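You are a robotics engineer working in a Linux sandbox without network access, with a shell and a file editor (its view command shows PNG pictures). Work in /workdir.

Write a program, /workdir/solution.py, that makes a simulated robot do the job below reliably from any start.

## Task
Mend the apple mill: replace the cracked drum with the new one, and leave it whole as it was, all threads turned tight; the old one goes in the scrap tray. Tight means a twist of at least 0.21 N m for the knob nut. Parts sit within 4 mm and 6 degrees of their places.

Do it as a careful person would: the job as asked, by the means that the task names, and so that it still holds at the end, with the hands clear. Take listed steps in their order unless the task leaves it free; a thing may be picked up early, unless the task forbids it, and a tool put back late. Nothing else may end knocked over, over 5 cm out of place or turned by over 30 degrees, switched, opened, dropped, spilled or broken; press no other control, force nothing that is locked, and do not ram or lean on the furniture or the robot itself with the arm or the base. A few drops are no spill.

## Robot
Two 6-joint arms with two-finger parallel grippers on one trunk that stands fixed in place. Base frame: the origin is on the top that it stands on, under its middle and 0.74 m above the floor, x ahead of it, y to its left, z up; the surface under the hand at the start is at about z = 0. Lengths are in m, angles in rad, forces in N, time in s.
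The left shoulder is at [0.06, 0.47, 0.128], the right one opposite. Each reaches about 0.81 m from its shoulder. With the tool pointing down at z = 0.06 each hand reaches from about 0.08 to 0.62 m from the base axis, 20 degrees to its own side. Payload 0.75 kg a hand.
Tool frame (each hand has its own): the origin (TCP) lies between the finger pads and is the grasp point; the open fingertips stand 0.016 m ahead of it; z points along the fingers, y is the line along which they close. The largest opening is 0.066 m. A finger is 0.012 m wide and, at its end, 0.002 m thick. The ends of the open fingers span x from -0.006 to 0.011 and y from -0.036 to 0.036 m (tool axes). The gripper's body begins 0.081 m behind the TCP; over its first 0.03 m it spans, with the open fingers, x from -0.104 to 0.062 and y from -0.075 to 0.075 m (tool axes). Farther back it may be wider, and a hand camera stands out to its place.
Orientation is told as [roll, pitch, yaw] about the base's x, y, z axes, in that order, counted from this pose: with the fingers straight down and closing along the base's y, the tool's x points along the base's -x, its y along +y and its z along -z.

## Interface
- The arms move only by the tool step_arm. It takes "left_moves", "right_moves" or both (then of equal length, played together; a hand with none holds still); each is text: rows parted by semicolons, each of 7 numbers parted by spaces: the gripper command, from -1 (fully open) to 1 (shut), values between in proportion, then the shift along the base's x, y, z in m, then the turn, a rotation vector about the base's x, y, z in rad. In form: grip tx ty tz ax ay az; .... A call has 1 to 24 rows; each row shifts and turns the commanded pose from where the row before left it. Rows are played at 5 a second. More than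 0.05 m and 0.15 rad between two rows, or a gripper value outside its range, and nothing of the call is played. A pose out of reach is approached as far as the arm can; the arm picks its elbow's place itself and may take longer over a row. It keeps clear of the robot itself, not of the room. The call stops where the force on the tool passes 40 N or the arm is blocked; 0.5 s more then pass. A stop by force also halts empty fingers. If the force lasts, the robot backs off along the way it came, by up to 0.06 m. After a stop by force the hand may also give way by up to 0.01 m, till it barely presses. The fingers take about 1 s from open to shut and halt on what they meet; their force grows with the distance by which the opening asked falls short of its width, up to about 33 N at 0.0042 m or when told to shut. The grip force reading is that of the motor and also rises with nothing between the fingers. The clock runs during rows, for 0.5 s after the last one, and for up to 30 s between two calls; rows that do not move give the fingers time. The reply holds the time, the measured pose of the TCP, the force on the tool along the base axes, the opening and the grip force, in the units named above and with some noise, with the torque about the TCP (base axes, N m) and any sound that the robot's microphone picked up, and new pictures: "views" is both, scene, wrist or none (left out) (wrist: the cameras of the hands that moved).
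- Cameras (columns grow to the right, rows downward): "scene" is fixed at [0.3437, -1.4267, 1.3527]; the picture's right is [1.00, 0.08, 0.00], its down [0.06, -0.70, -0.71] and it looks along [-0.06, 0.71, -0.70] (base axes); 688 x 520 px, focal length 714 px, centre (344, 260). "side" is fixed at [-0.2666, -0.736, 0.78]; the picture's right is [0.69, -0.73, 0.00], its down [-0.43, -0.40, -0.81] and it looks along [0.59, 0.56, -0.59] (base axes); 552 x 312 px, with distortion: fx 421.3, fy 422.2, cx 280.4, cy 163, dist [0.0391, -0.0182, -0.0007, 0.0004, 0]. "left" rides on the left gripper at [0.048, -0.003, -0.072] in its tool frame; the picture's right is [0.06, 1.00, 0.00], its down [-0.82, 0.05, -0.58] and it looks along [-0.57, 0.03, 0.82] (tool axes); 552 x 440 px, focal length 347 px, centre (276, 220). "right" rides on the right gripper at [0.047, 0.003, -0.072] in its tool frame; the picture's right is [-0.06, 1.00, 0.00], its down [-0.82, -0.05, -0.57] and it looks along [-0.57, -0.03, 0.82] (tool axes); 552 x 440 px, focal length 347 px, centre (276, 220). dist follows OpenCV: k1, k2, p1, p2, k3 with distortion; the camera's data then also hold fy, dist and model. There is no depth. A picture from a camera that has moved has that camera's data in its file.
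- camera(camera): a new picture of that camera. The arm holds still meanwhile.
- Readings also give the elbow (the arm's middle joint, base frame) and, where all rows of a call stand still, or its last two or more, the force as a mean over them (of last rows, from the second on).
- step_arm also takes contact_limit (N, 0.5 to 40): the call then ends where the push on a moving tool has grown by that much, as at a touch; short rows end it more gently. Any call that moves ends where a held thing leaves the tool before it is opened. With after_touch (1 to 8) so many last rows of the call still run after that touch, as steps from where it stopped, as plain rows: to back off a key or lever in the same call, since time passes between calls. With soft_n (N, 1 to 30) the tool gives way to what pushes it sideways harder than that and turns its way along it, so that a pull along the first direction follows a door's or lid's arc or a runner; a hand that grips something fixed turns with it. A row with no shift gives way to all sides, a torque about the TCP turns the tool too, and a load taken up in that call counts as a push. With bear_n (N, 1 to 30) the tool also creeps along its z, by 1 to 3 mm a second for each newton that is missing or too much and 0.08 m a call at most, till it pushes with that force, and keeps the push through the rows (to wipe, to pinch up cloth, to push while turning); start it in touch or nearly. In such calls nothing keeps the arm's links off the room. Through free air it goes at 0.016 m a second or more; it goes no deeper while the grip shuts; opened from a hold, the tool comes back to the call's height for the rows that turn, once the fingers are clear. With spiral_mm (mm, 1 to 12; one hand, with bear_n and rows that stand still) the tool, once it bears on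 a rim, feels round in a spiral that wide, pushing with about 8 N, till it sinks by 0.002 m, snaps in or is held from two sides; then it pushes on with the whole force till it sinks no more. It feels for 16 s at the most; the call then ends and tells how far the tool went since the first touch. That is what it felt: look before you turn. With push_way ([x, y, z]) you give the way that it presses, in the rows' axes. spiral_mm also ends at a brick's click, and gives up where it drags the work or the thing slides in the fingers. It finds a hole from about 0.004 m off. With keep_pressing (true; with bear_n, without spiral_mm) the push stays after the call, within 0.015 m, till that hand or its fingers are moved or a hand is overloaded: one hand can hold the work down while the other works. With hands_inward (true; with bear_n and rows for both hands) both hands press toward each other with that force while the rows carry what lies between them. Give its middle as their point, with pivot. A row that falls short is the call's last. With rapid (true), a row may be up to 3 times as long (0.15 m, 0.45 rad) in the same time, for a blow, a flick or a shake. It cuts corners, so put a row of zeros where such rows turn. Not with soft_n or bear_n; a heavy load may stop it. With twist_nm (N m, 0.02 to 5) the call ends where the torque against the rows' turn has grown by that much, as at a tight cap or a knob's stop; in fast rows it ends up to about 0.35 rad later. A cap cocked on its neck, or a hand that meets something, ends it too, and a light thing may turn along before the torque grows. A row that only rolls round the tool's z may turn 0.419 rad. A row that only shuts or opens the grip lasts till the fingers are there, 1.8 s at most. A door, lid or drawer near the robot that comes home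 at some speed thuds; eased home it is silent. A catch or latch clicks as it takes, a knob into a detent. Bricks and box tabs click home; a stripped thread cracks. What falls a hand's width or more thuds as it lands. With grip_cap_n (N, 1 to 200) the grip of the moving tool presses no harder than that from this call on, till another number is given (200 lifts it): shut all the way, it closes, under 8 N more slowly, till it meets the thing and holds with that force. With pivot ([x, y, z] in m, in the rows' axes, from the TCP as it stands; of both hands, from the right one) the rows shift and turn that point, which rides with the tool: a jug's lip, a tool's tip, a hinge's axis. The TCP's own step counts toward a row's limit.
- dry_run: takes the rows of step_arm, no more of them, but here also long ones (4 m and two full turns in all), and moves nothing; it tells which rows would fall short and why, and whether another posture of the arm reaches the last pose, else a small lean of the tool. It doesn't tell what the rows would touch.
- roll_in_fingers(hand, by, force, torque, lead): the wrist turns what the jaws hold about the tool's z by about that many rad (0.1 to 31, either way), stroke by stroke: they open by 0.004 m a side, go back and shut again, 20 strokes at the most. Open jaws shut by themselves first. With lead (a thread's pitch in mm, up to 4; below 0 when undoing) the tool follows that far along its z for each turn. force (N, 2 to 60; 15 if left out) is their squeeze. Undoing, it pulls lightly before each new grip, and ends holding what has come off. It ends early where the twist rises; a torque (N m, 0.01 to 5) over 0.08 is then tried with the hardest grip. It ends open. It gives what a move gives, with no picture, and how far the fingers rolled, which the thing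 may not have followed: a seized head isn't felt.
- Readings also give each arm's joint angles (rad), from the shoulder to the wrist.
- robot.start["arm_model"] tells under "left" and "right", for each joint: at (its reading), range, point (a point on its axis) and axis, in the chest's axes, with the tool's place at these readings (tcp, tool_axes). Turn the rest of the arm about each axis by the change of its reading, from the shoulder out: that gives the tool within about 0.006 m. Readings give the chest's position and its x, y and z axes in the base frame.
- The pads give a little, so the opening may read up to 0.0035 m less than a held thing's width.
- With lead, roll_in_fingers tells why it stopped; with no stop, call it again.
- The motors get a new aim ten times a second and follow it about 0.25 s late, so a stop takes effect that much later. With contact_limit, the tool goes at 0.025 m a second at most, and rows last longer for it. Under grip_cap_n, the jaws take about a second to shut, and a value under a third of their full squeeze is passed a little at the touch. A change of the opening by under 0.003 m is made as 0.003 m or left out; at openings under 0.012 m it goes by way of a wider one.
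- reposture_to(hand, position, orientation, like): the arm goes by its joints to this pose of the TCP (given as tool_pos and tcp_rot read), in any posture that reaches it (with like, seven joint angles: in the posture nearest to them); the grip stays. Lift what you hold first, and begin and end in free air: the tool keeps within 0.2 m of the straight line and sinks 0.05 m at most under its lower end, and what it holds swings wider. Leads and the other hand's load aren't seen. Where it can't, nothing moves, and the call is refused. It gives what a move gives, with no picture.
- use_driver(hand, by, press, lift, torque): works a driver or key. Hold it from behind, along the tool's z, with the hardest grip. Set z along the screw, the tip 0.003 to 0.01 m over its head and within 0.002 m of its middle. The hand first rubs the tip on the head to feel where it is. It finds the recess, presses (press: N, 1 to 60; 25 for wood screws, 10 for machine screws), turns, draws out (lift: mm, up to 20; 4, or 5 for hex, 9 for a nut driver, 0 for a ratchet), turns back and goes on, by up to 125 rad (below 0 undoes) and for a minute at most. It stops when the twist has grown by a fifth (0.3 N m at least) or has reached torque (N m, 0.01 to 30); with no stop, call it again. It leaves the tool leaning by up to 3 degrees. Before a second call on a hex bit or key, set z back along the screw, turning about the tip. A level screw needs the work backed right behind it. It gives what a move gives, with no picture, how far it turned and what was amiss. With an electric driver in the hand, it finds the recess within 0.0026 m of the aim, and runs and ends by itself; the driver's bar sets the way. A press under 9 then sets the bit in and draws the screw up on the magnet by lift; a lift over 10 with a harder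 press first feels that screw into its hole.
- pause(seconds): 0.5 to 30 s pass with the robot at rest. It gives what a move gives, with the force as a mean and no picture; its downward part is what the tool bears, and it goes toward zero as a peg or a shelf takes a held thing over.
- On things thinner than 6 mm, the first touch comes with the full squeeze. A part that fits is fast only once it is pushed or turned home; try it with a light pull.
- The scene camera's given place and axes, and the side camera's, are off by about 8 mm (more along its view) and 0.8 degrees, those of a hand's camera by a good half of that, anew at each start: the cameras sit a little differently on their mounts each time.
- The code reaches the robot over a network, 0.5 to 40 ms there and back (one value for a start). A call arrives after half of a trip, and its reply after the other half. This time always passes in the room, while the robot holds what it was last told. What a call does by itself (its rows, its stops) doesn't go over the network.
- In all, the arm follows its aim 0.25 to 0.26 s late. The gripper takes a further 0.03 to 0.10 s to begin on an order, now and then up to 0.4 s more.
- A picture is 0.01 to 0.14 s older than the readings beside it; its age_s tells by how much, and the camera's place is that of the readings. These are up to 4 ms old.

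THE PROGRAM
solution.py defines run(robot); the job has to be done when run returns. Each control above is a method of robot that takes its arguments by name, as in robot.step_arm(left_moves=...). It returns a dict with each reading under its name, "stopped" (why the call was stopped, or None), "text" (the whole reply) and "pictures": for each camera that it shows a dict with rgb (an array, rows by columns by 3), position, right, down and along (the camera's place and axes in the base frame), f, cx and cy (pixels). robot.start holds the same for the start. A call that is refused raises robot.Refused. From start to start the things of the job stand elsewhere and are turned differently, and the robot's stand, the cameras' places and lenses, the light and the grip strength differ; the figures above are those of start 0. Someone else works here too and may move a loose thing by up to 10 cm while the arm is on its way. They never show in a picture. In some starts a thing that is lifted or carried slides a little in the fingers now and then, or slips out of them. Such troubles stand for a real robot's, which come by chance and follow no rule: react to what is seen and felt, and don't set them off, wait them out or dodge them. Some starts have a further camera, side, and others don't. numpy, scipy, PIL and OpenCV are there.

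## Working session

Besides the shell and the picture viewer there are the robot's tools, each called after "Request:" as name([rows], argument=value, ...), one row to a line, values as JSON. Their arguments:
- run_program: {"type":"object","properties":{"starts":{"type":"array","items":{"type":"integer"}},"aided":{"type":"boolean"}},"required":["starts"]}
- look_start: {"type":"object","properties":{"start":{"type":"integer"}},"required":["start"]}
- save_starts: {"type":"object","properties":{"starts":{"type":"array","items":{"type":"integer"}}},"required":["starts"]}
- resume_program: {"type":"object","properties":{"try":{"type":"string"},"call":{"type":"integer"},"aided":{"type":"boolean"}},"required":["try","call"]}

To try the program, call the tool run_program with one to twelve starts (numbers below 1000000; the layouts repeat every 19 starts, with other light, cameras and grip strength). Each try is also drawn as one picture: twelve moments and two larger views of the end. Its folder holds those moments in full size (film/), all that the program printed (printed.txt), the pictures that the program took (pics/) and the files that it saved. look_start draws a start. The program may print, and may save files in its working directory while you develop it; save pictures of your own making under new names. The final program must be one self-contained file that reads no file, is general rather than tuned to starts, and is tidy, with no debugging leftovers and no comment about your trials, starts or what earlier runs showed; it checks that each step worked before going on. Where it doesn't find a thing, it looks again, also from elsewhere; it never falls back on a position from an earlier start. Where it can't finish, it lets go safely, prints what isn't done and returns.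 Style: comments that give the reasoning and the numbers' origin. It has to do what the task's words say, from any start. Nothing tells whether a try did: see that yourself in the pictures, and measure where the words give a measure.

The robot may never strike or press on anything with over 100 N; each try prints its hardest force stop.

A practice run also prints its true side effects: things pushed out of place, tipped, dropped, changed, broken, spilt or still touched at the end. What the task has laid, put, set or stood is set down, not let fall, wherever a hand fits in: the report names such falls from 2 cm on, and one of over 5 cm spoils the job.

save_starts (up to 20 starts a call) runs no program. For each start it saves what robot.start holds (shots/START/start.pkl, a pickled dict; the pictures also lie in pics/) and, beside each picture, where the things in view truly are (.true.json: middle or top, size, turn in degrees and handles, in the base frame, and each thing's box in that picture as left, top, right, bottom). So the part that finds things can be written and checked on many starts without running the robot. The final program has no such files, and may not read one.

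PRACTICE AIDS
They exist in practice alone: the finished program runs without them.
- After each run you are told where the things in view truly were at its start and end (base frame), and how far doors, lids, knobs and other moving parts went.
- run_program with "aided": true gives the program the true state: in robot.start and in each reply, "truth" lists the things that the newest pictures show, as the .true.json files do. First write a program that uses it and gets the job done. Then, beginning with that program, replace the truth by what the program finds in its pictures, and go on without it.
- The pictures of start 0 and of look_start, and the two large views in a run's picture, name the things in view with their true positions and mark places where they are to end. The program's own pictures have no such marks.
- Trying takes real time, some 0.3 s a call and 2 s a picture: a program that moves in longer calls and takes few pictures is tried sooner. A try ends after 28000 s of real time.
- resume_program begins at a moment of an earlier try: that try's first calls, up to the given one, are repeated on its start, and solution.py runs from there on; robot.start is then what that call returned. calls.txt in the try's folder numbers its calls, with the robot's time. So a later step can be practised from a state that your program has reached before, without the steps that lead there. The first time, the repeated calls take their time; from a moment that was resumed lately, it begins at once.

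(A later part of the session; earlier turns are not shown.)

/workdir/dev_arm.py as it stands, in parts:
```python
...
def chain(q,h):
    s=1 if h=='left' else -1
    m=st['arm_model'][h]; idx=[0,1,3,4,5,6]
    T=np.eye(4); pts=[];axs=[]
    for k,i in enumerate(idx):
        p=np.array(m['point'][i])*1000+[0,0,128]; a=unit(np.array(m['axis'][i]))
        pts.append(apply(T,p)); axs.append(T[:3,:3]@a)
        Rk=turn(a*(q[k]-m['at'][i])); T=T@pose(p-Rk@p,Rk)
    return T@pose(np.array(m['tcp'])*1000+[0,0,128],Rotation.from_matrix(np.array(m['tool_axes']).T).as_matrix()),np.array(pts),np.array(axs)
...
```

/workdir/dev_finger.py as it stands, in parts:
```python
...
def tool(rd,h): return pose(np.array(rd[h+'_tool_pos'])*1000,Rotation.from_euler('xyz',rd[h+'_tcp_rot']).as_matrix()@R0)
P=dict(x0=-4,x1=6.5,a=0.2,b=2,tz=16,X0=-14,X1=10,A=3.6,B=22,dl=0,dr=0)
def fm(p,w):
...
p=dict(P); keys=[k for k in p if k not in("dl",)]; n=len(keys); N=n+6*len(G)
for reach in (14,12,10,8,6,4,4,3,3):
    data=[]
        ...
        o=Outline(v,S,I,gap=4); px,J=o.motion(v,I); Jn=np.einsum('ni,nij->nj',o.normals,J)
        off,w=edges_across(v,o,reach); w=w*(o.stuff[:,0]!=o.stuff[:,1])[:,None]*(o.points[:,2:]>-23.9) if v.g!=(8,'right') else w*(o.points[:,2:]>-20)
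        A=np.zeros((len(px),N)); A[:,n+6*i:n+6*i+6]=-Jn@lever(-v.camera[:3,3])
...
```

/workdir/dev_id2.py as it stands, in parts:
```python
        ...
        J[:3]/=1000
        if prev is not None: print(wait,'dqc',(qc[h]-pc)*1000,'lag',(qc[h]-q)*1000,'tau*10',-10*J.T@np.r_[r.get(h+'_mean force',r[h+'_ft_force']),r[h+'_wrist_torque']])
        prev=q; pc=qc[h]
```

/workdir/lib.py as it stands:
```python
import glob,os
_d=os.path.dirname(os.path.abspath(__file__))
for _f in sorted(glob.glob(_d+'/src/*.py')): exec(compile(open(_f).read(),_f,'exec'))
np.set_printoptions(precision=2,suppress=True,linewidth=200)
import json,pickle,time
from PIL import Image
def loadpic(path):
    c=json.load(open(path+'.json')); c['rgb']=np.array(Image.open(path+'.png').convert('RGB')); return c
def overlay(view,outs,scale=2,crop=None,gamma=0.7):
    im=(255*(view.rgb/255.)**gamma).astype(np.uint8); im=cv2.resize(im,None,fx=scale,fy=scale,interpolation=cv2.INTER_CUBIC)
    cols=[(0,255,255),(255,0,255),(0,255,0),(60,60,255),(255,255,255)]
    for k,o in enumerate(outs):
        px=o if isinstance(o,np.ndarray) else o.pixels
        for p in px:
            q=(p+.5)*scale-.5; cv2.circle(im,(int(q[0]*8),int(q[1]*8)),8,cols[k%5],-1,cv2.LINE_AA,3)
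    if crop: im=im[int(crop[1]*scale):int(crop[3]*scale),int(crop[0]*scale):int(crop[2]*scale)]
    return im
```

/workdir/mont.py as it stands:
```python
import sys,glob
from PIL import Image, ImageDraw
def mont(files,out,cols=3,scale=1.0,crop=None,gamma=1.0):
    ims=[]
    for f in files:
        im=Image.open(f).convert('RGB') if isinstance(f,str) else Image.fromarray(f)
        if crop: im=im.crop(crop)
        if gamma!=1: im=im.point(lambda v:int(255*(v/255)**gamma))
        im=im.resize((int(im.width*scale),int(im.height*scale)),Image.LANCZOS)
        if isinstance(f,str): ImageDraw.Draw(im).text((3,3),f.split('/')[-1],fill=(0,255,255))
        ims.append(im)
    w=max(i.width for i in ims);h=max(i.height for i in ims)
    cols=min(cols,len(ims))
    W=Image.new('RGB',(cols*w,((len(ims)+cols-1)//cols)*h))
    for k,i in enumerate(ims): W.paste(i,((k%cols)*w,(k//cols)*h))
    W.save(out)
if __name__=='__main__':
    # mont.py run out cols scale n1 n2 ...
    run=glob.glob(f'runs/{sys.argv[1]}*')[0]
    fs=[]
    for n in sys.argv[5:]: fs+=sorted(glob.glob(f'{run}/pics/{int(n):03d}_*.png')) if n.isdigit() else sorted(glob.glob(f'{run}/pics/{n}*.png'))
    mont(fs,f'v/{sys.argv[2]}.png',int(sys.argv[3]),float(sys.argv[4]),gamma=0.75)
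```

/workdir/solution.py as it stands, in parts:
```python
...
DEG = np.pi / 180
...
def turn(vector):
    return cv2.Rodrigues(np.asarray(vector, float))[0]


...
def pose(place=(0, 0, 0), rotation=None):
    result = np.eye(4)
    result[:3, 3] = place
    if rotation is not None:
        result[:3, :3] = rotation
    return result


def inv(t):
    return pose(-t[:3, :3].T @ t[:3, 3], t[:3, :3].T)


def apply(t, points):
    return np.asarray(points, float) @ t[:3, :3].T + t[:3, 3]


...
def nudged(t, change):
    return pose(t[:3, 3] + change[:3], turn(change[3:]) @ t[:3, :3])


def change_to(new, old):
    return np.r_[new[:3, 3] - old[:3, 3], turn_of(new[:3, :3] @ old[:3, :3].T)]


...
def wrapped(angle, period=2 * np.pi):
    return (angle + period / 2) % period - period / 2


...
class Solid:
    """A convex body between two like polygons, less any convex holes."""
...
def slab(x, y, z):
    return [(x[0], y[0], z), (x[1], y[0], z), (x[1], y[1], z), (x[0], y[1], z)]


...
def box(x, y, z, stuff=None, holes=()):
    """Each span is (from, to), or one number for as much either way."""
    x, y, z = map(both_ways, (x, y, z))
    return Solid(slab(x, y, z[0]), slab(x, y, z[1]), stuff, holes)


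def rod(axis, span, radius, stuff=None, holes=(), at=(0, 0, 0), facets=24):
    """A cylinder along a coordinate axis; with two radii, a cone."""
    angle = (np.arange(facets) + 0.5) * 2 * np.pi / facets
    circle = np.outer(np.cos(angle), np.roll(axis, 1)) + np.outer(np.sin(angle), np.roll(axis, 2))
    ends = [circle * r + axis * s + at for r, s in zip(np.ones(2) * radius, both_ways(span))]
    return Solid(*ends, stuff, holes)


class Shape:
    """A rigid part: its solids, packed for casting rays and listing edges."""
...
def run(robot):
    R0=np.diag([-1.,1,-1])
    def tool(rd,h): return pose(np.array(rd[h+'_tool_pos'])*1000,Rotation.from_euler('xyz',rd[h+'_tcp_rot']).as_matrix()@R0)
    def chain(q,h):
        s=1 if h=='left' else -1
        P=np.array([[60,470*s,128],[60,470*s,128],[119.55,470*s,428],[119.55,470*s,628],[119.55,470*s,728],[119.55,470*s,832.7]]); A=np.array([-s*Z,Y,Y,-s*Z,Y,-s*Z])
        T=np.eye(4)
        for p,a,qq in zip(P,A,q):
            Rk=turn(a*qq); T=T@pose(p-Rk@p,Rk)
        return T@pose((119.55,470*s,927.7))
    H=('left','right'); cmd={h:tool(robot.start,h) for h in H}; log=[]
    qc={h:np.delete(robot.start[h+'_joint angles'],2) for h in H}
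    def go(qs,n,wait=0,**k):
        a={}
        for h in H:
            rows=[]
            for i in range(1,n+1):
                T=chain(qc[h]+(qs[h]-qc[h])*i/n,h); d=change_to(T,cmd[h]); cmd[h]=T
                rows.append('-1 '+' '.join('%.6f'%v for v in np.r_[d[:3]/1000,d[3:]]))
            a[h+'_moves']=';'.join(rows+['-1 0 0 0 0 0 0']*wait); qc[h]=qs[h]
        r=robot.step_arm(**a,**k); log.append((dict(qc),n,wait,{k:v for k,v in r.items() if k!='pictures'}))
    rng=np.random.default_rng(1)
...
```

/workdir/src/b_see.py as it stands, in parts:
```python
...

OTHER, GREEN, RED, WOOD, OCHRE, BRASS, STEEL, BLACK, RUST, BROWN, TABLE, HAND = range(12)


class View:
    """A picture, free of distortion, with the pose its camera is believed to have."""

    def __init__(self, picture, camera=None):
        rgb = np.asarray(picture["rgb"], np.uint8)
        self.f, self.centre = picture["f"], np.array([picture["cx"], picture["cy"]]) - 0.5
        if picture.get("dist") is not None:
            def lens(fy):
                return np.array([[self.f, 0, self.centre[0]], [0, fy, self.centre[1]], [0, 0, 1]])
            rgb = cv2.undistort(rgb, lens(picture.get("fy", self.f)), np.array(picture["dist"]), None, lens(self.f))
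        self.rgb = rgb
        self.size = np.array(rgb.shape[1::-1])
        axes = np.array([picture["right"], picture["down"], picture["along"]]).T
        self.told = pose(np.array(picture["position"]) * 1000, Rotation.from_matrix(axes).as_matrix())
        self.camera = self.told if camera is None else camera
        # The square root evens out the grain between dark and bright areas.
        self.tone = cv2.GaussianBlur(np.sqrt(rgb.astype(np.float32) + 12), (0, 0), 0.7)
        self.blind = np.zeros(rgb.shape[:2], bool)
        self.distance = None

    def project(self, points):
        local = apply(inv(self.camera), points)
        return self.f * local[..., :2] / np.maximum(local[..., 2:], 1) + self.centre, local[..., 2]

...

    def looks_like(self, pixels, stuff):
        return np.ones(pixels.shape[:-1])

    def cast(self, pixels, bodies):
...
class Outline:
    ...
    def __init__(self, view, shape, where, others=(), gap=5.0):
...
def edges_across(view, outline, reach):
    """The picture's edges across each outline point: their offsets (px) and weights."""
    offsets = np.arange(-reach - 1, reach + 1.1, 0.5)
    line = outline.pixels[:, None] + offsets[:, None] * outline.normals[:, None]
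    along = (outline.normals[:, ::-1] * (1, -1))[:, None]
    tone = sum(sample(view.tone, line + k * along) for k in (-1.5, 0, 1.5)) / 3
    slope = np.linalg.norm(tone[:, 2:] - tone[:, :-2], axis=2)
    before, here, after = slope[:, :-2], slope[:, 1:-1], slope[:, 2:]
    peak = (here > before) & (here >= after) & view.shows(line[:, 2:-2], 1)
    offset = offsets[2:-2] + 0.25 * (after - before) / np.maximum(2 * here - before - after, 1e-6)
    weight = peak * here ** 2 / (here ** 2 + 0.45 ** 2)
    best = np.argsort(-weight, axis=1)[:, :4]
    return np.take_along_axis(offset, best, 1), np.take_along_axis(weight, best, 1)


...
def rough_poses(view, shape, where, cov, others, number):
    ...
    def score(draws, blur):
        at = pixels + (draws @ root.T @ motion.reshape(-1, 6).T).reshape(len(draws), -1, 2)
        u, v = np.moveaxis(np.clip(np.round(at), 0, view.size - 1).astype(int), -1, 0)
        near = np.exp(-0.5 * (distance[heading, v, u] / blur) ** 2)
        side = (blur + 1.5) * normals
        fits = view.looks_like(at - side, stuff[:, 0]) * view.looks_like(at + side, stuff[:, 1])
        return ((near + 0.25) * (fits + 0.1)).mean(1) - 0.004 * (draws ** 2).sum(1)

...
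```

```bash
cd /workdir; python3 - <<'EOF'
p='/workdir/src/b_see.py'; s=open(p).read()
s=s.replace('''OTHER, GREEN, RED, WOOD, OCHRE, BRASS, STEEL, BLACK, RUST, BROWN, TABLE, HAND = range(12)
''','''OTHER, GREEN, RED, WOOD, OCHRE, STEEL, BLACK, RUST, BROWN = range(9)

# What each stuff looks like: the ranges of log(red / green), log(blue / green) and
# log brightness that hold nearly all its pixels, once the table's hue is TABLE_HUE.
# OTHER is whatever lies behind the parts, which is mostly the table.
TABLE_HUE = np.array([0.07, -0.20])
LOOKS = np.array([
    [(-0.05, 0.16), (-0.36, 0.05), (4.3, 9.0)],   # OTHER
    [(-2.00, -0.05), (-0.70, 0.05), (0.0, 9.0)],  # GREEN
    [(0.50, 3.00), (-0.50, 0.15), (0.0, 9.0)],    # RED
    [(0.18, 0.52), (-0.85, -0.36), (3.3, 9.0)],   # WOOD
    [(0.17, 0.75), (-1.50, -0.48), (3.0, 9.0)],   # OCHRE
    [(-0.08, 0.28), (-0.48, 0.12), (3.6, 9.0)],   # STEEL
    [(-0.15, 0.22), (-0.32, 0.25), (0.0, 4.3)],   # BLACK
    [(0.10, 0.90), (-0.60, -0.05), (0.0, 4.6)],   # RUST
    [(0.08, 0.32), (-0.38, -0.04), (2.5, 5.1)],   # BROWN
], np.float32)
LOOK_SOFTNESS = np.array([0.05, 0.06, 0.2], np.float32)
''')
s=s.replace('''    def __init__(self, picture, camera=None):
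        rgb''','''    def __init__(self, picture, camera=None, tint=(0, 0)):
        rgb''')
s=s.replace('''        self.blind = np.zeros(rgb.shape[:2], bool)
''','''        red, green, blue = cv2.split(np.log(cv2.GaussianBlur(rgb.astype(np.float32), (0, 0), 0.9) + 12))
        self.colour = cv2.merge([red - green - float(tint[0]), blue - green - float(tint[1]), (red + green + blue) / 3])
        self.looks = np.array([self.likeness(ranges) for ranges in LOOKS])
        self.looks[OTHER] = np.maximum(self.looks[OTHER], 0.3)
        self.looks[GREEN] = np.maximum(self.looks[GREEN], 0.8 * (self.colour[..., 2] < 3.2))
        self.blind = np.zeros(rgb.shape[:2], bool)
''')
s=s.replace('''    def project(self, points):''','''    def likeness(self, ranges):
        outside = np.maximum(np.maximum(ranges[:, 0] - self.colour, self.colour - ranges[:, 1]), 0) / LOOK_SOFTNESS
        return np.exp(-0.5 * (outside ** 2).sum(2))

    def project(self, points):''')
s=s.replace('''    def looks_like(self, pixels, stuff):
        return np.ones(pixels.shape[:-1])
''','''    def parts(self, pixels, side, stuff):
        """How well the colours either side of the pixels fit two stuffs, in that order."""
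        def like(at, kind):
            column, row = np.moveaxis(np.clip(at + 0.5, 0, self.size - 1).astype(int), -1, 0)
            return self.looks[kind, row, column]
        first, second = stuff[..., 0], stuff[..., 1]
        reverse = like(pixels - side, second) * like(pixels + side, first) * (first != second)
        return like(pixels - side, first) * like(pixels + side, second) * (1 - 0.6 * reverse)
''')
s=s.replace('''        side = (blur + 1.5) * normals
        fits = view.looks_like(at - side, stuff[:, 0]) * view.looks_like(at + side, stuff[:, 1])
''','''        fits = view.parts(at, (blur + 1.5) * normals, stuff)
''')
s=s.replace('''    weight = peak * here ** 2 / (here ** 2 + 0.45 ** 2)
''','''    fits = view.parts(line[:, 2:-2], 2.5 * outline.normals[:, None], outline.stuff[:, None])
    weight = peak * here ** 2 / (here ** 2 + 0.4 ** 2) * (0.08 + 0.92 * np.sqrt(fits))
''')
open(p,'w').write(s)
p='/workdir/dev_finger.py'; s=open(p).read()
s=s.replace("P=dict(x0=-4,x1=6.5,a=0.2,b=2,tz=16,X0=-14,X1=10,A=3.6,B=22,dl=0,dr=0)","P=dict(x0=0.1,x1=8.9,a=0.0,b=2.5,tz=16,X0=-14,X1=10,A=3.8,B=22,dl=0,dr=0)").replace("HAND","BLACK")
s=s.replace("w=w*(o.stuff[:,0]!=o.stuff[:,1])[:,None]*(o.points[:,2:]>-23.9) if v.g!=(8,'right') else w*(o.points[:,2:]>-20)","w=w*(o.stuff[:,0]!=o.stuff[:,1])[:,None]*(o.points[:,2:]>-22)*(w>0.5)")
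s=s.replace("(14,12,10,8,6,4,4,3,3)","(30,25,20,14,12,10,8,6,4,4,3,3)")
open(p,'w').write(s)
EOF
sed -i 's/BRASS/OCHRE/' dev_model.py; python3 dev_finger.py | tail -4
```

```text
3 6199.0 0.17
3 6197.0 0.17
x0=-0.64(0.41) x1=9.33(0.41) a=0.16(0.07) b=1.66(0.12) tz=15.16(0.44) X0=-14.38(0.44) X1=17.17(0.41) A=3.85(0.09) B=18.81(0.34) dr=0.14(0.04)
[-0.12  0.1   0.01  0.02 -0.   -0.07] [3.54 2.42 4.33 0.29 0.19 0.29] start8 [ 4.69  1.62 -4.63  0.31  0.02 -0.85] [2.33 0.16 1.85 0.33 0.12 0.27] [0.43 0.3  0.44 0.16 0.15 0.09]
```

View /workdir/v/a.png

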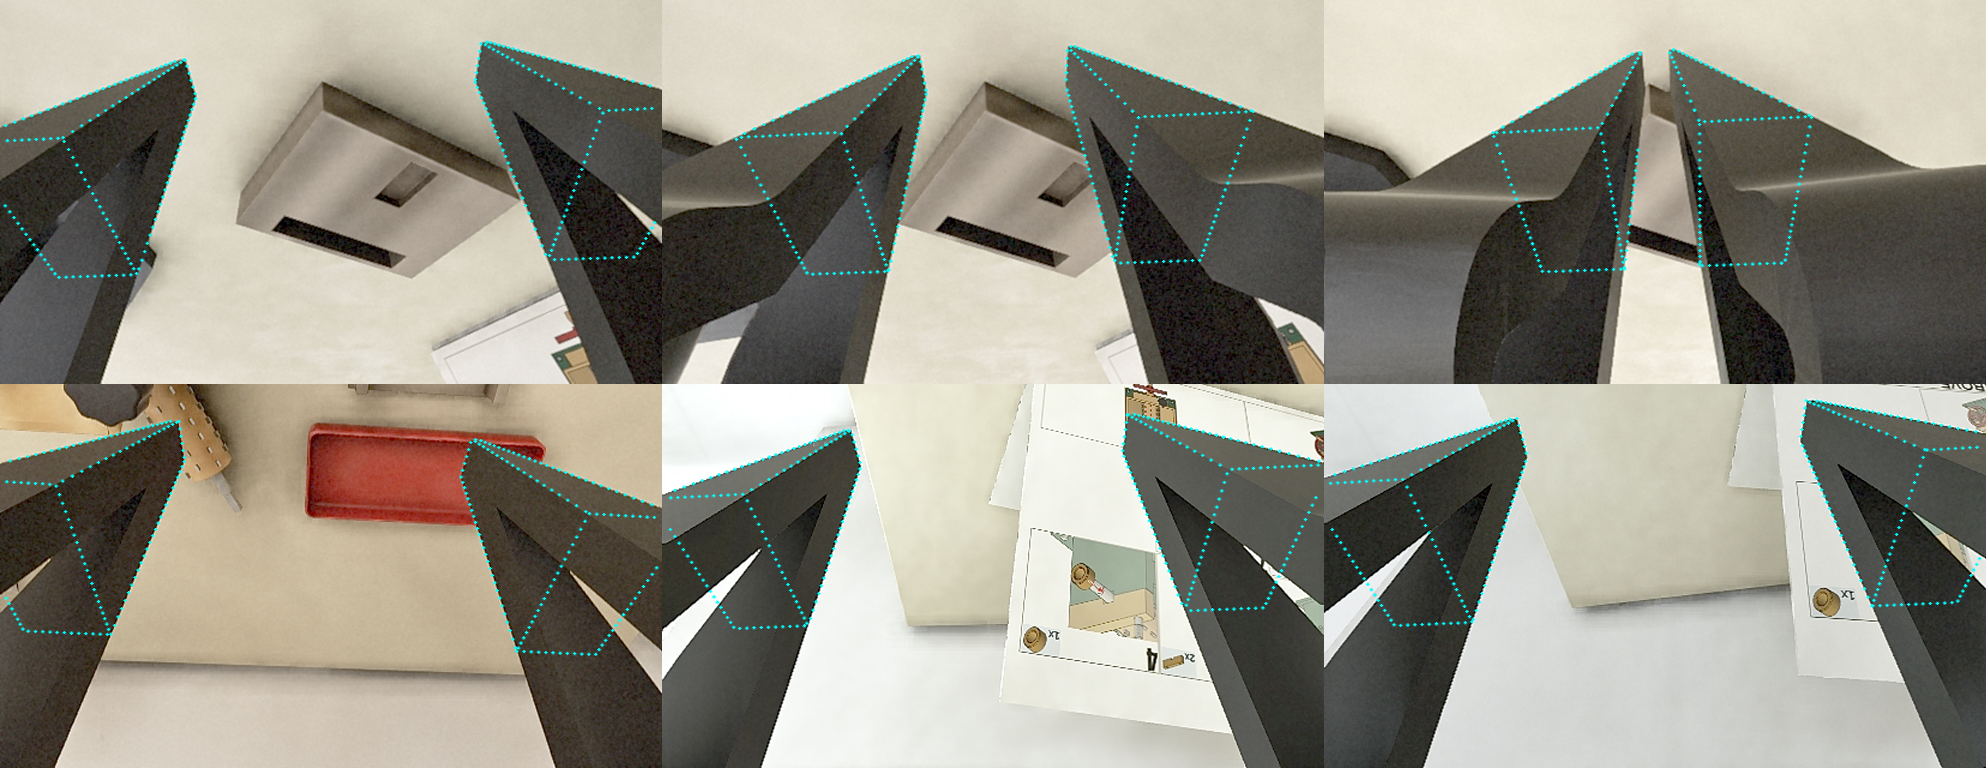

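```bash
cd /workdir
cat > src/c_parts.py <<'EOF'


# ------------------------------------------------------------------ the things
# All poses are in the mill's frame: its origin is on the table under the hopper's
# middle, z is up, and the handwheel is on the -y side.  The sizes were measured by
# fitting these shapes to close pictures; they are good to about 0.3 mm.

AXLE_Z = 90.0
STUDS = (np.array([36.0, 58.0, 0.0]), np.array([-36.0, -58.0, 0.0]))


def frame_shape():
    solids = [box(75, 75, (0, 6), GREEN)]
    for y in ((-65, -51), (51, 65)):
        solids.append(box(52.3, y, (6, AXLE_Z), GREEN, [box(6.6, y, (83.7, AXLE_Z))]))
    for x in ((-52.3, -48.5), (48.5, 52.3)):
        solids.append(box(x, 51, (47.5, 77), GREEN))
    for x, y in itertools.product((-65, 65), (-64, 64)):
        solids.append(rod(Z, (6, 9), 3.4, STEEL, at=(x, y, 0), facets=12))
    solids += [rod(Z, (AXLE_Z, 142), 4, STEEL, at=stud, facets=12) for stud in STUDS]
    return Shape(*solids)


def drum_shape(body, metal):
    """About its axle's middle between the bearings; the square end is at -y."""
    return Shape(rod(Y, 47, 21, body), rod(Y, (-81, 68.5), 6, metal), box(4, (-103, -81), 4, metal))


def hopper_shape():
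    """About the middle of its underside."""
    inside = Solid(slab((-26, 26), (-40, 40), 8), slab((-66, 66), (-40, 40), 56))
    return Shape(box(52, 68, (0, 8), WOOD, [box(26, 40, (0, 8))]),
                 Solid(slab((-32, 32), (-45.7, 45.7), 8), slab((-72, 72), (-45.7, 45.7), 56), WOOD, [inside]))


def wheel_shape():
    """About the middle of its hub; the crank handle hangs at the bottom."""
    return Shape(rod(Y, 5.7, 49.9, RED, [rod(Y, 5.7, 40.1, facets=32)], facets=32),
                 box(11, 9.8, 11, RED, [box(4.4, 9.8, 4.4)]),
                 box((-41, -11), 2.8, 4, RED), box((11, 41), 2.8, 4, RED),
                 box(4, 2.8, (-41, -11), RED), box(4, 2.8, (11, 41), RED),
                 rod(Y, (-25, -5.7), (7.8, 5.5), WOOD, at=(0, 0, -45), facets=16),
                 rod(Y, (-36, -25), (6.5, 7.8), WOOD, at=(0, 0, -45), facets=16))


FRAME = frame_shape()
HOPPER = hopper_shape()
WHEEL = wheel_shape()
CAP = Shape(box(52, 7, (0, 28), OCHRE, [box(6.8, 7, (0, 6.6))]))
RING = Shape(rod(Y, 6, 12, OCHRE, [rod(Y, 6, 7)]))
NUT = Shape(rod(Z, (0, 62.4), 8, STEEL), rod(Z, (62.4, 80), 15.4, BLACK))
OLD_DRUM, NEW_DRUM = drum_shape(RUST, RUST), drum_shape(WOOD, STEEL)


def fingers(opening, back=-24.0):
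    """The two fingers in the tool's frame, from their tips to `back`."""
    share = (15.8 - back) / 39.2
    x = (-1.4 - 13.7 * share, 8.6 + 7.8 * share)
    sides = ((opening / 2 + 0.15, opening / 2 + 1.65), (opening / 2 + 0.15 + 3.7 * share, opening / 2 + 1.65 + 17.1 * share))
    return Shape(*(Solid(slab((-1.4, 8.6), np.multiply(sides[0], s), 15.8), slab(x, np.multiply(sides[1], s), back), BLACK)
                   for s in (-1, 1)))
EOF
cat > src/d_arm.py <<'EOF'


# ------------------------------------------------------------------ the arms

DOWN = np.diag([-1.0, 1.0, -1.0])   # the tool's axes with the fingers straight down
UPPER_ARM, ELBOW_OFFSET, FOREARM, WRIST = 300.0, 59.55, 300.0, 199.7   # from the arm model
FULL_REACH = np.hypot(UPPER_ARM, ELBOW_OFFSET) + FOREARM
JOINT_LIMITS = np.array([(-3.0, 3.0), (-1.75, 1.18), (0.2, 3.05), (-3.0, 3.0), (0.2, 2.15), (-3.0, 3.0)])
# How far each joint's aim must lead before friction lets it move (rad).
DEAD_BAND = np.array([2.5, 10.0, 6.0, 2.8, 4.0, 2.8]) / 1000
WIDEST = 66.0


class Trouble(Exception):
    """A step that did not work."""


class Arm:
    """One arm.  Its readings are off by degrees, so it learns its own errors from what
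    its camera sees, and is always told where the tool is truly to go."""

    def __init__(self, robot, name):
        self.robot, self.name = robot, name
        self.side = 1 if name == "left" else -1
        model = robot.start["arm_model"][name]
        self.shoulder = (np.array(model["point"][1]) + robot.start["chest position"]) * 1000
        self.grip, self.held, self.tint = -1.0, None, np.zeros(2)
        self.q = np.zeros(6)
        self.read(robot.start)
        self.aim = self.told
        self.mount = inv(self.told) @ View(robot.start["pictures"][name]).told
        self.base, self.offsets, self.local = np.eye(4), np.zeros(6), np.eye(4)

    # -- kinematics

    def forward(self, q):
        """The tool's pose in the robot's own reckoning."""
        about_z = -self.side * Z
        upper = turn(about_z * q[0]) @ turn(Y * q[1])
        fore = upper @ turn(Y * q[2])
        hand = fore @ turn(about_z * q[3]) @ turn(Y * q[4]) @ turn(about_z * q[5])
        return pose(self.shoulder + upper @ (ELBOW_OFFSET, 0, UPPER_ARM) + fore[:, 2] * FOREARM + hand[:, 2] * WRIST, hand)

    def inverse(self, tool, roll_near=0.0):
        """Elbow-up joint angles for a pose; past full reach the arm is just stretched."""
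        wrist = tool[:3, 3] - WRIST * tool[:3, 2] - self.shoulder
        upper, span = np.hypot(UPPER_ARM, ELBOW_OFFSET), np.linalg.norm(wrist)
        bend = np.arccos(np.clip((span ** 2 - upper ** 2 - FOREARM ** 2) / (2 * upper * FOREARM), -1, 1))
        kink, heading = np.arctan2(ELBOW_OFFSET, UPPER_ARM), np.arctan2(wrist[1], wrist[0])
        lift = np.arccos(wrist[2] / span) - np.arctan2(FOREARM * np.sin(bend), upper + FOREARM * np.cos(bend)) - kink
        hand = (turn(Z * heading) @ turn(Y * (lift + bend + kink))).T @ tool[:3, :3]
        roll = -self.side * np.arctan2(hand[2, 1], -hand[2, 0])
        return np.array([-self.side * heading, lift, bend + kink, -self.side * np.arctan2(hand[1, 2], hand[0, 2]),
                         np.arccos(np.clip(hand[2, 2], -1, 1)), roll_near + wrapped(roll - roll_near)])

    def tool_at(self, q):
        return self.local @ self.base @ self.forward(q + self.offsets)

    def joints_for(self, tool, roll_near=0.0):
        return self.inverse(inv(self.local @ self.base) @ tool, roll_near) - self.offsets

    def stretch(self, tool):
        """The distance from the shoulder to the wrist for a pose of the tool."""
        return np.linalg.norm(apply(tool, -WRIST * Z) - apply(self.local @ self.base, self.shoulder))

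    @staticmethod
    def allowed(q):
        return bool(((q > JOINT_LIMITS[:, 0]) & (q < JOINT_LIMITS[:, 1])).all())

    @property
    def tool(self):
        return self.tool_at(self.q)

    # -- moving

    def read(self, reply):
        def get(key):
            return np.array(reply[f"{self.name}_{key}"])
        self.told = pose(get("tool_pos") * 1000, Rotation.from_euler("xyz", get("tcp_rot")).as_matrix() @ DOWN)
        # The tool's pose is read more finely than the joints are.
        self.q = self.inverse(self.told, get("joint angles")[-1])
        self.opening, self.squeeze = float(get("opening")) * 1000, float(get("finger_force"))
        self.force, self.torque = get("ft_force"), get("wrist_torque")

    def call(self, method, **arguments):
        try:
            reply = getattr(self.robot, method)(**arguments)
        except self.robot.Refused as refusal:
            raise Trouble(f"{method} was refused: {refusal}") from None
        self.read(reply)
        return reply

    def play(self, aims, **options):
        """Sends a row for each of the aims; returns why it was stopped, if it was."""
        for first in range(0, len(aims), 24):
            rows = []
            for aim in aims[first:first + 24]:
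                change = change_to(aim, self.aim)
                rows.append(" ".join(f"{v:.6f}" for v in (self.grip, *change[:3] / 1000, *change[3:])))
                self.aim = aim
            self.reply = self.call("step_arm", **{f"{self.name}_moves": "; ".join(rows)}, **options)
            if self.reply["stopped"]:
                self.aim = self.told
                return self.reply["stopped"]
        return None

    def lead(self):
        """How far each joint's aim is ahead of it."""
        return self.inverse(self.aim, self.q[5]) - self.q

    def follow(self, path, speed, free=True, **options):
        """Runs through joint angles at `speed` mm a row, each joint's aim leading it by
        its dead band, so that the tool keeps to the path."""
        path = np.array([self.q, *path])
        tools = [self.forward(q) for q in path]
        steps = [change_to(b, a) for a, b in zip(tools, tools[1:])]
        travel = np.cumsum([0] + [max(np.linalg.norm(s[:3]), 230 * np.linalg.norm(s[3:]), 1e-6) for s in steps])
        # Fast moves begin and end gently.
        rows = int(np.ceil(travel[-1] / speed)) + (3 if speed > 8 else 0)
        pace = np.minimum(np.minimum(np.arange(rows) + 1, rows - np.arange(rows)), 3 if speed > 8 else 1)
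        marks = np.cumsum(pace) / pace.sum() * travel[-1]
        angles = np.array([np.interp(marks, travel, joint) for joint in path.T]).T
        lead, aims = self.lead(), []
        for before, q in zip([self.q, *angles], angles):
            lead = np.clip(lead + 4 * (q - before), -DEAD_BAND, DEAD_BAND)
            aims.append(self.forward(q + lead))
        stopped = self.play(aims, **options)
        if free and not stopped:
            # In free air a lead beyond the dead band is only sag: count from there.
            self.aim = self.forward(self.q + np.clip(self.lead(), -DEAD_BAND, DEAD_BAND))
        return stopped

    def line(self, goal, start=None, roll_near=None):
        """Joint angles along the straight way between two poses of the tool."""
        start = self.tool if start is None else start
        change, path = change_to(goal, start), []
        roll = self.q[5] if roll_near is None else roll_near
        for share in np.linspace(0, 1, 2 + int(max(np.linalg.norm(change[:3]) / 6, np.linalg.norm(change[3:]) / 0.05)))[1:]:
            path.append(self.joints_for(nudged(start, change * share), roll))
            roll = path[-1][5]
        return path

    def slide(self, goal, speed=6.0, free=True, **options):
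        return self.follow(self.line(goal), speed, free, **options)

    def miss(self, goal, point=(0, 0, 16)):
        """How far a point of the tool (mm) and its axes (degrees) are from a goal."""
        tool = self.tool
        return (np.linalg.norm(apply(goal, point) - apply(tool, point)),
                np.linalg.norm(change_to(goal, tool)[3:]) / DEG)

    def settle(self, goal, within=0.4, point=(0, 0, 16), tries=10):
        """Creeps onto a nearby pose in free air."""
        wanted = self.joints_for(goal, self.q[5])
        for _ in range(tries):
            off, askew = self.miss(goal, point)
            if off < within and askew < max(0.4, within / 2):
                return True
            error, lead = wanted - self.q, self.lead()
            # A joint that has to turn back first takes up most of its dead band.
            way = np.sign(error) * (abs(error) > 0.0005)
            take_up = way * np.maximum(0.6 * DEAD_BAND - way * lead, 0)
            self.play([self.forward(self.q + lead + take_up + 0.8 * error)])
            self.aim = self.forward(self.q + np.clip(self.lead(), -DEAD_BAND, DEAD_BAND))
        return False

    def open_to(self, opening):
        self.grip = float(np.clip(1 - 2 * opening / WIDEST, -1, 1))
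        return self.play([self.aim])
EOF
cat > exp_fine.py <<'EOF'
def run(robot):
    rng=np.random.default_rng(2)
    arms=[Arm(robot,'left'),Arm(robot,'right')]
    L,R=arms
    print('fk check',[a.miss(a.told) for a in arms], L.q, robot.start['left_joint angles'])
    L.slide(pose((250,400,300),DOWN),25)
    for a,c in ((R,(255,-180,200)),(R,(291,-2,225)),(R,(200,-300,60)),(R,(250,-400,300)),(L,(291,-2,225)),(L,(200,150,100))):
        a.slide(pose((c[0],c[1],max(c[2],235)),DOWN),25); print('arrive',np.round(a.miss(pose((c[0],c[1],max(c[2],235)),DOWN)),2))
        for k in range(5):
            g=nudged(pose(c,DOWN),np.r_[rng.uniform(-1,1,3)*(4 if k<3 else 1),rng.uniform(-1,1,3)*0.01])
            if k<3: a.slide(g,6)
            o=[]
            for i in range(9):
                o.append('%.1f/%.1f'%a.miss(g))
                if a.settle(g,0.3,tries=1): break
            a.play([a.aim]*5)
            print(a.name,c,' '.join(o),'| after wait %.1f/%.1f'%a.miss(g), a.reply['stopped'])
        a.slide(pose((c[0],c[1],max(c[2],235)),DOWN),25)
EOF
cat > mk.sh <<'EOF'
#!/bin/sh
# mk.sh [experiment.py] -> solution.py
cat src/*.py $@ > solution.py; python3 -m py_compile solution.py
EOF
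chmod +x mk.sh; ./mk.sh exp_fine.py
```

```text
(no output)
```

Request:
run_program(starts=[8])

```text
start 8: the program ran to its end; ended at 274 s after 300 calls; force stops 0; side effects: none; picture: runs/005_start8/film.png
truly, at the start (base frame, m): new drum middle [0.064, 0.144, 0.024], turned -124.0 degrees; spacer ring middle [0.255, -0.133, 0.089], turned 90.0 degrees; handwheel middle [0.255, -0.164, 0.09], turned 90.0 degrees; bearing cap middle [0.255, -0.002, 0.104], turned -90.0 degrees; bearing cap middle [0.255, -0.118, 0.104], turned -90.0 degrees; wooden hopper middle [0.255, -0.06, 0.146], turned -90.0 degrees; knob nut middle [0.291, -0.002, 0.166], turned -90.0 degrees; knob nut middle [0.219, -0.118, 0.166], turned -90.0 degrees; cracked drum middle [0.255, -0.077, 0.09], turned -90.0 degrees; scrap tray inside top [0.43, 0.2, 0.004], turned -90.0 degrees; drum stand middle [0.27, 0.19, 0.018], turned -90.0 degrees; leaflet middle [0.495, -0.257, 0.133], turned -95.0 degrees; scrap tray middle [0.43, 0.2, 0.013], turned -90.0 degrees; slotted block middle [0.23, -0.322, 0.009], turned -90.0 degrees
truly, at the end (base frame, m): new drum middle [0.064, 0.144, 0.024], turned -124.0 degrees; handwheel middle [0.255, -0.164, 0.09], turned 90.0 degrees; bearing cap middle [0.255, -0.002, 0.104], turned -90.0 degrees; bearing cap middle [0.255, -0.118, 0.104], turned -90.0 degrees; wooden hopper middle [0.255, -0.06, 0.146], turned -90.0 degrees; knob nut middle [0.291, -0.002, 0.166], turned -90.0 degrees; knob nut middle [0.219, -0.118, 0.166], turned -90.0 degrees; cracked drum middle [0.255, -0.077, 0.09], turned -90.0 degrees; scrap tray inside top [0.43, 0.2, 0.004], turned -90.0 degrees; drum stand middle [0.27, 0.19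, 0.018], turned -90.0 degrees; slotted block middle [0.23, -0.322, 0.009], turned -90.0 degrees; scrap tray middle [0.43, 0.2, 0.013], turned -90.0 degrees; leaflet middle [0.495, -0.257, 0.133], turned -95.0 degrees
/0.6 5.7/0.7 | after wait 3.6/0.2 None
right (291, -2, 225) 4.6/1.0 9.4/1.1 0.8/0.3 1.2/0.3 0.8/0.1 5.3/0.5 0.6/0.3 4.5/0.4 12.3/0.9 | after wait 2.9/0.2 None
arrive [8.31 0.94]
right (200, -300, 60) 5.4/0.5 6.4/0.8 2.0/0.6 0.5/0.2 1.3/0.4 1.2/0.3 1.3/0.4 1.5/0.2 1.2/0.2 | after wait 0.6/0.3 None
right (200, -300, 60) 0.6/0.1 1.9/0.4 1.7/0.4 0.6/0.0 1.3/0.3 0.7/0.3 0.2/0.2 | after wait 0.2/0.2 None
right (200, -300, 60) 1.8/0.2 0.4/0.3 1.0/0.2 1.1/0.2 0.8/0.4 1.0/0.2 0.8/0.2 0.8/0.2 0.7/0.2 | after wait 0.6/0.3 None
right (200, -300, 60) 2.9/0.8 1.2/0.6 0.8/0.2 0.4/0.1 0.4/0.1 0.5/0.1 0.6/0.1 0.7/0.3 0.7/0.3 | after wait 1.1/0.2 None
right (200, -300, 60) 2.2/1.3 1.0/0.5 0.5/0.2 1.1/0.5 1.1/0.4 0.2/0.2 | after wait 0.2/0.2 None
arrive [3.91 0.87]
right (250, -400, 300) 0.4/0.6 2.2/0.3 0.7/0.4 1.4/0.3 1.3/0.1 1.2/0.3 1.3/0.4 0.8/0.1 0.4/0.1 | after wait 1.1/0.2 None
right (250, -400, 300) 1.6/0.3 0.8/0.2 0.5/0.2 0.4/0.1 0.4/0.2 0.3/0.4 0.3/0.2 0.3/0.2 1.0/0.3 | after wait 0.4/0.4 None
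right (250, -400, 300) 1.6/0.1 1.3/0.4 0.8/0.1 0.6/0.1 0.5/0.1 0.5/0.1 0.5/0.1 0.5/0.1 0.6/0.1 | after wait 0.5/0.1 None
right (250, -400, 300) 4.9/1.1 0.9/0.4 0.6/0.2 1.5/0.3 1.0/0.4 0.8/0.2 0.7/0.1 0.4/0.1 0.9/0.1 | after wait 0.4/0.1 None
right (250, -400, 300) 1.9/0.7 2.1/0.2 0.2/0.1 | after wait 0.2/0.1 None
arrive [10.08  0.9 ]
left (291, -2, 225) 6.4/0.3 13.7/1.5 11.0/1.0 0.9/0.3 0.5/0.1 6.0/0.6 7.0/0.6 1.3/0.2 4.0/0.5 | after wait 1.6/0.4 None
left (291, -2, 225) 1.7/0.3 0.5/0.3 0.9/0.2 0.8/0.2 14.5/1.5 8.3/0.7 9.6/1.1 3.6/0.5 0.9/0.2 | after wait 1.2/0.4 None
left (291, -2, 225) 15.5/1.5 15.4/1.5 4.9/0.3 4.7/0.5 4.6/0.4 5.9/0.4 5.7/0.4 5.8/0.7 4.6/0.2 | after wait 3.5/0.5 None
left (291, -2, 225) 5.3/0.8 4.2/0.4 1.2/0.4 1.3/0.6 1.4/0.5 1.4/0.4 7.4/0.8 6.1/0.4 6.5/0.8 | after wait 2.8/0.1 None
left (291, -2, 225) 3.6/1.4 10.5/1.2 4.5/0.8 1.7/0.5 1.4/0.4 0.8/0.2 2.4/0.3 1.7/0.4 1.0/0.3 | after wait 9.6/0.7 None
arrive [17.74  1.59]
left (200, 150, 100) 10.2/1.1 5.1/0.5 1.5/0.2 0.6/0.3 1.2/0.2 0.9/0.2 0.9/0.2 1.3/0.2 1.5/0.1 | after wait 1.0/0.1 None
left (200, 150, 100) 0.9/0.4 1.1/0.2 1.4/0.3 0.8/0.3 0.7/0.3 0.6/0.2 0.9/0.1 1.2/0.3 0.4/0.3 | after wait 1.4/0.1 None
left (200, 150, 100) 1.0/0.3 2.2/0.6 2.1/0.6 1.5/0.1 0.8/0.3 0.6/0.3 1.3/0.2 0.9/0.3 1.0/0.2 | after wait 0.8/0.3 None
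left (200, 150, 100) 4.1/0.7 1.8/0.2 0.2/0.2 | after wait 0.3/0.2 None
left (200, 150, 100) 0.6/0.4 1.8/0.4 0.7/0.1 0.8/0.1 1.2/0.3 0.8/0.2 0.7/0.2 1.4/0.3 1.4/0.3 | after wait 1.2/0.3 None
```

```bash
cd /workdir; cat $(ls -d runs/* | tail -1)/printed.txt
```

```text
fk check [(np.float64(1.0247593068766006e-13), np.float64(1.5265652093334063e-14)), (np.float64(2.206117911819664e-13), np.float64(1.9273761469407763e-14))] [ 1.04308465e+00  2.04810736e-01  1.00641295e+00 -3.97132510e-05
  1.94426128e+00  1.04002841e+00] [1.044, 0.206, 0.0, 1.005, 0.002, 1.944, 1.04]
arrive [2.93 0.17]
right (255, -180, 200) 2.7/0.1 2.6/0.3 2.0/0.3 1.2/0.3 0.8/0.3 0.6/0.3 1.1/0.4 0.7/0.3 0.8/0.2 | after wait 0.1/0.1 None
right (255, -180, 200) 0.4/0.4 0.3/0.3 | after wait 0.3/0.3 None
right (255, -180, 200) 0.5/0.4 0.7/0.2 0.5/0.2 0.9/0.1 0.6/0.1 1.9/0.3 2.0/0.4 0.7/0.1 0.8/0.1 | after wait 0.4/0.1 None
right (255, -180, 200) 2.1/0.3 1.2/0.2 0.5/0.2 0.4/0.2 1.3/0.3 1.4/0.5 0.8/0.3 0.8/0.3 0.5/0.3 | after wait 0.4/0.2 None
right (255, -180, 200) 1.8/1.0 1.0/0.4 1.3/0.2 1.1/0.2 0.6/0.3 0.3/0.3 | after wait 0.4/0.3 None
arrive [1.61 0.45]
right (291, -2, 225) 9.7/1.4 3.3/0.5 1.5/0.5 11.1/1.4 4.5/0.3 2.0/0.3 4.4/0.6 3.8/0.3 2.8/0.1 | after wait 8.9/1.1 None
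right (291, -2, 225) 4.6/0.6 1.1/0.3 0.8/0.1 6.2/0.6 1.8/0.3 3.3/0.3 3.1/0.2 4.8/0.5 7.1/0.5 | after wait 5.2/0.5 None
right (291, -2, 225) 5.6/0.6 12.3/1.2 13.9/1.1 8.0/0.7 3.0/0.3 1.8/0.2 8.9/0.6 2.2/0.3 7.3/0.5 | after wait 9.3/1.0 None
right (291, -2, 225) 10.7/1.3 4.9/0.7 3.4/0.6 2.4/0.2 1.6/0.2 2.7/0.1 3.3/0.4 7.2/0.6 5.7/0.7 | after wait 3.6/0.2 None
right (291, -2, 225) 4.6/1.0 9.4/1.1 0.8/0.3 1.2/0.3 0.8/0.1 5.3/0.5 0.6/0.3 4.5/0.4 12.3/0.9 | after wait 2.9/0.2 None
arrive [8.31 0.94]
right (200, -300, 60) 5.4/0.5 6.4/0.8 2.0/0.6 0.5/0.2 1.3/0.4 1.2/0.3 1.3/0.4 1.5/0.2 1.2/0.2 | after wait 0.6/0.3 None
right (200, -300, 60) 0.6/0.1 1.9/0.4 1.7/0.4 0.6/0.0 1.3/0.3 0.7/0.3 0.2/0.2 | after wait 0.2/0.2 None
right (200, -300, 60) 1.8/0.2 0.4/0.3 1.0/0.2 1.1/0.2 0.8/0.4 1.0/0.2 0.8/0.2 0.8/0.2 0.7/0.2 | after wait 0.6/0.3 None
right (200, -300, 60) 2.9/0.8 1.2/0.6 0.8/0.2 0.4/0.1 0.4/0.1 0.5/0.1 0.6/0.1 0.7/0.3 0.7/0.3 | after wait 1.1/0.2 None
right (200, -300, 60) 2.2/1.3 1.0/0.5 0.5/0.2 1.1/0.5 1.1/0.4 0.2/0.2 | after wait 0.2/0.2 None
arrive [3.91 0.87]
right (250, -400, 300) 0.4/0.6 2.2/0.3 0.7/0.4 1.4/0.3 1.3/0.1 1.2/0.3 1.3/0.4 0.8/0.1 0.4/0.1 | after wait 1.1/0.2 None
right (250, -400, 300) 1.6/0.3 0.8/0.2 0.5/0.2 0.4/0.1 0.4/0.2 0.3/0.4 0.3/0.2 0.3/0.2 1.0/0.3 | after wait 0.4/0.4 None
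right (250, -400, 300) 1.6/0.1 1.3/0.4 0.8/0.1 0.6/0.1 0.5/0.1 0.5/0.1 0.5/0.1 0.5/0.1 0.6/0.1 | after wait 0.5/0.1 None
right (250, -400, 300) 4.9/1.1 0.9/0.4 0.6/0.2 1.5/0.3 1.0/0.4 0.8/0.2 0.7/0.1 0.4/0.1 0.9/0.1 | after wait 0.4/0.1 None
right (250, -400, 300) 1.9/0.7 2.1/0.2 0.2/0.1 | after wait 0.2/0.1 None
arrive [10.08  0.9 ]
left (291, -2, 225) 6.4/0.3 13.7/1.5 11.0/1.0 0.9/0.3 0.5/0.1 6.0/0.6 7.0/0.6 1.3/0.2 4.0/0.5 | after wait 1.6/0.4 None
left (291, -2, 225) 1.7/0.3 0.5/0.3 0.9/0.2 0.8/0.2 14.5/1.5 8.3/0.7 9.6/1.1 3.6/0.5 0.9/0.2 | after wait 1.2/0.4 None
left (291, -2, 225) 15.5/1.5 15.4/1.5 4.9/0.3 4.7/0.5 4.6/0.4 5.9/0.4 5.7/0.4 5.8/0.7 4.6/0.2 | after wait 3.5/0.5 None
left (291, -2, 225) 5.3/0.8 4.2/0.4 1.2/0.4 1.3/0.6 1.4/0.5 1.4/0.4 7.4/0.8 6.1/0.4 6.5/0.8 | after wait 2.8/0.1 None
left (291, -2, 225) 3.6/1.4 10.5/1.2 4.5/0.8 1.7/0.5 1.4/0.4 0.8/0.2 2.4/0.3 1.7/0.4 1.0/0.3 | after wait 9.6/0.7 None
arrive [17.74  1.59]
left (200, 150, 100) 10.2/1.1 5.1/0.5 1.5/0.2 0.6/0.3 1.2/0.2 0.9/0.2 0.9/0.2 1.3/0.2 1.5/0.1 | after wait 1.0/0.1 None
left (200, 150, 100) 0.9/0.4 1.1/0.2 1.4/0.3 0.8/0.3 0.7/0.3 0.6/0.2 0.9/0.1 1.2/0.3 0.4/0.3 | after wait 1.4/0.1 None
left (200, 150, 100) 1.0/0.3 2.2/0.6 2.1/0.6 1.5/0.1 0.8/0.3 0.6/0.3 1.3/0.2 0.9/0.3 1.0/0.2 | after wait 0.8/0.3 None
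left (200, 150, 100) 4.1/0.7 1.8/0.2 0.2/0.2 | after wait 0.3/0.2 None
left (200, 150, 100) 0.6/0.4 1.8/0.4 0.7/0.1 0.8/0.1 1.2/0.3 0.8/0.2 0.7/0.2 1.4/0.3 1.4/0.3 | after wait 1.2/0.3 None
```

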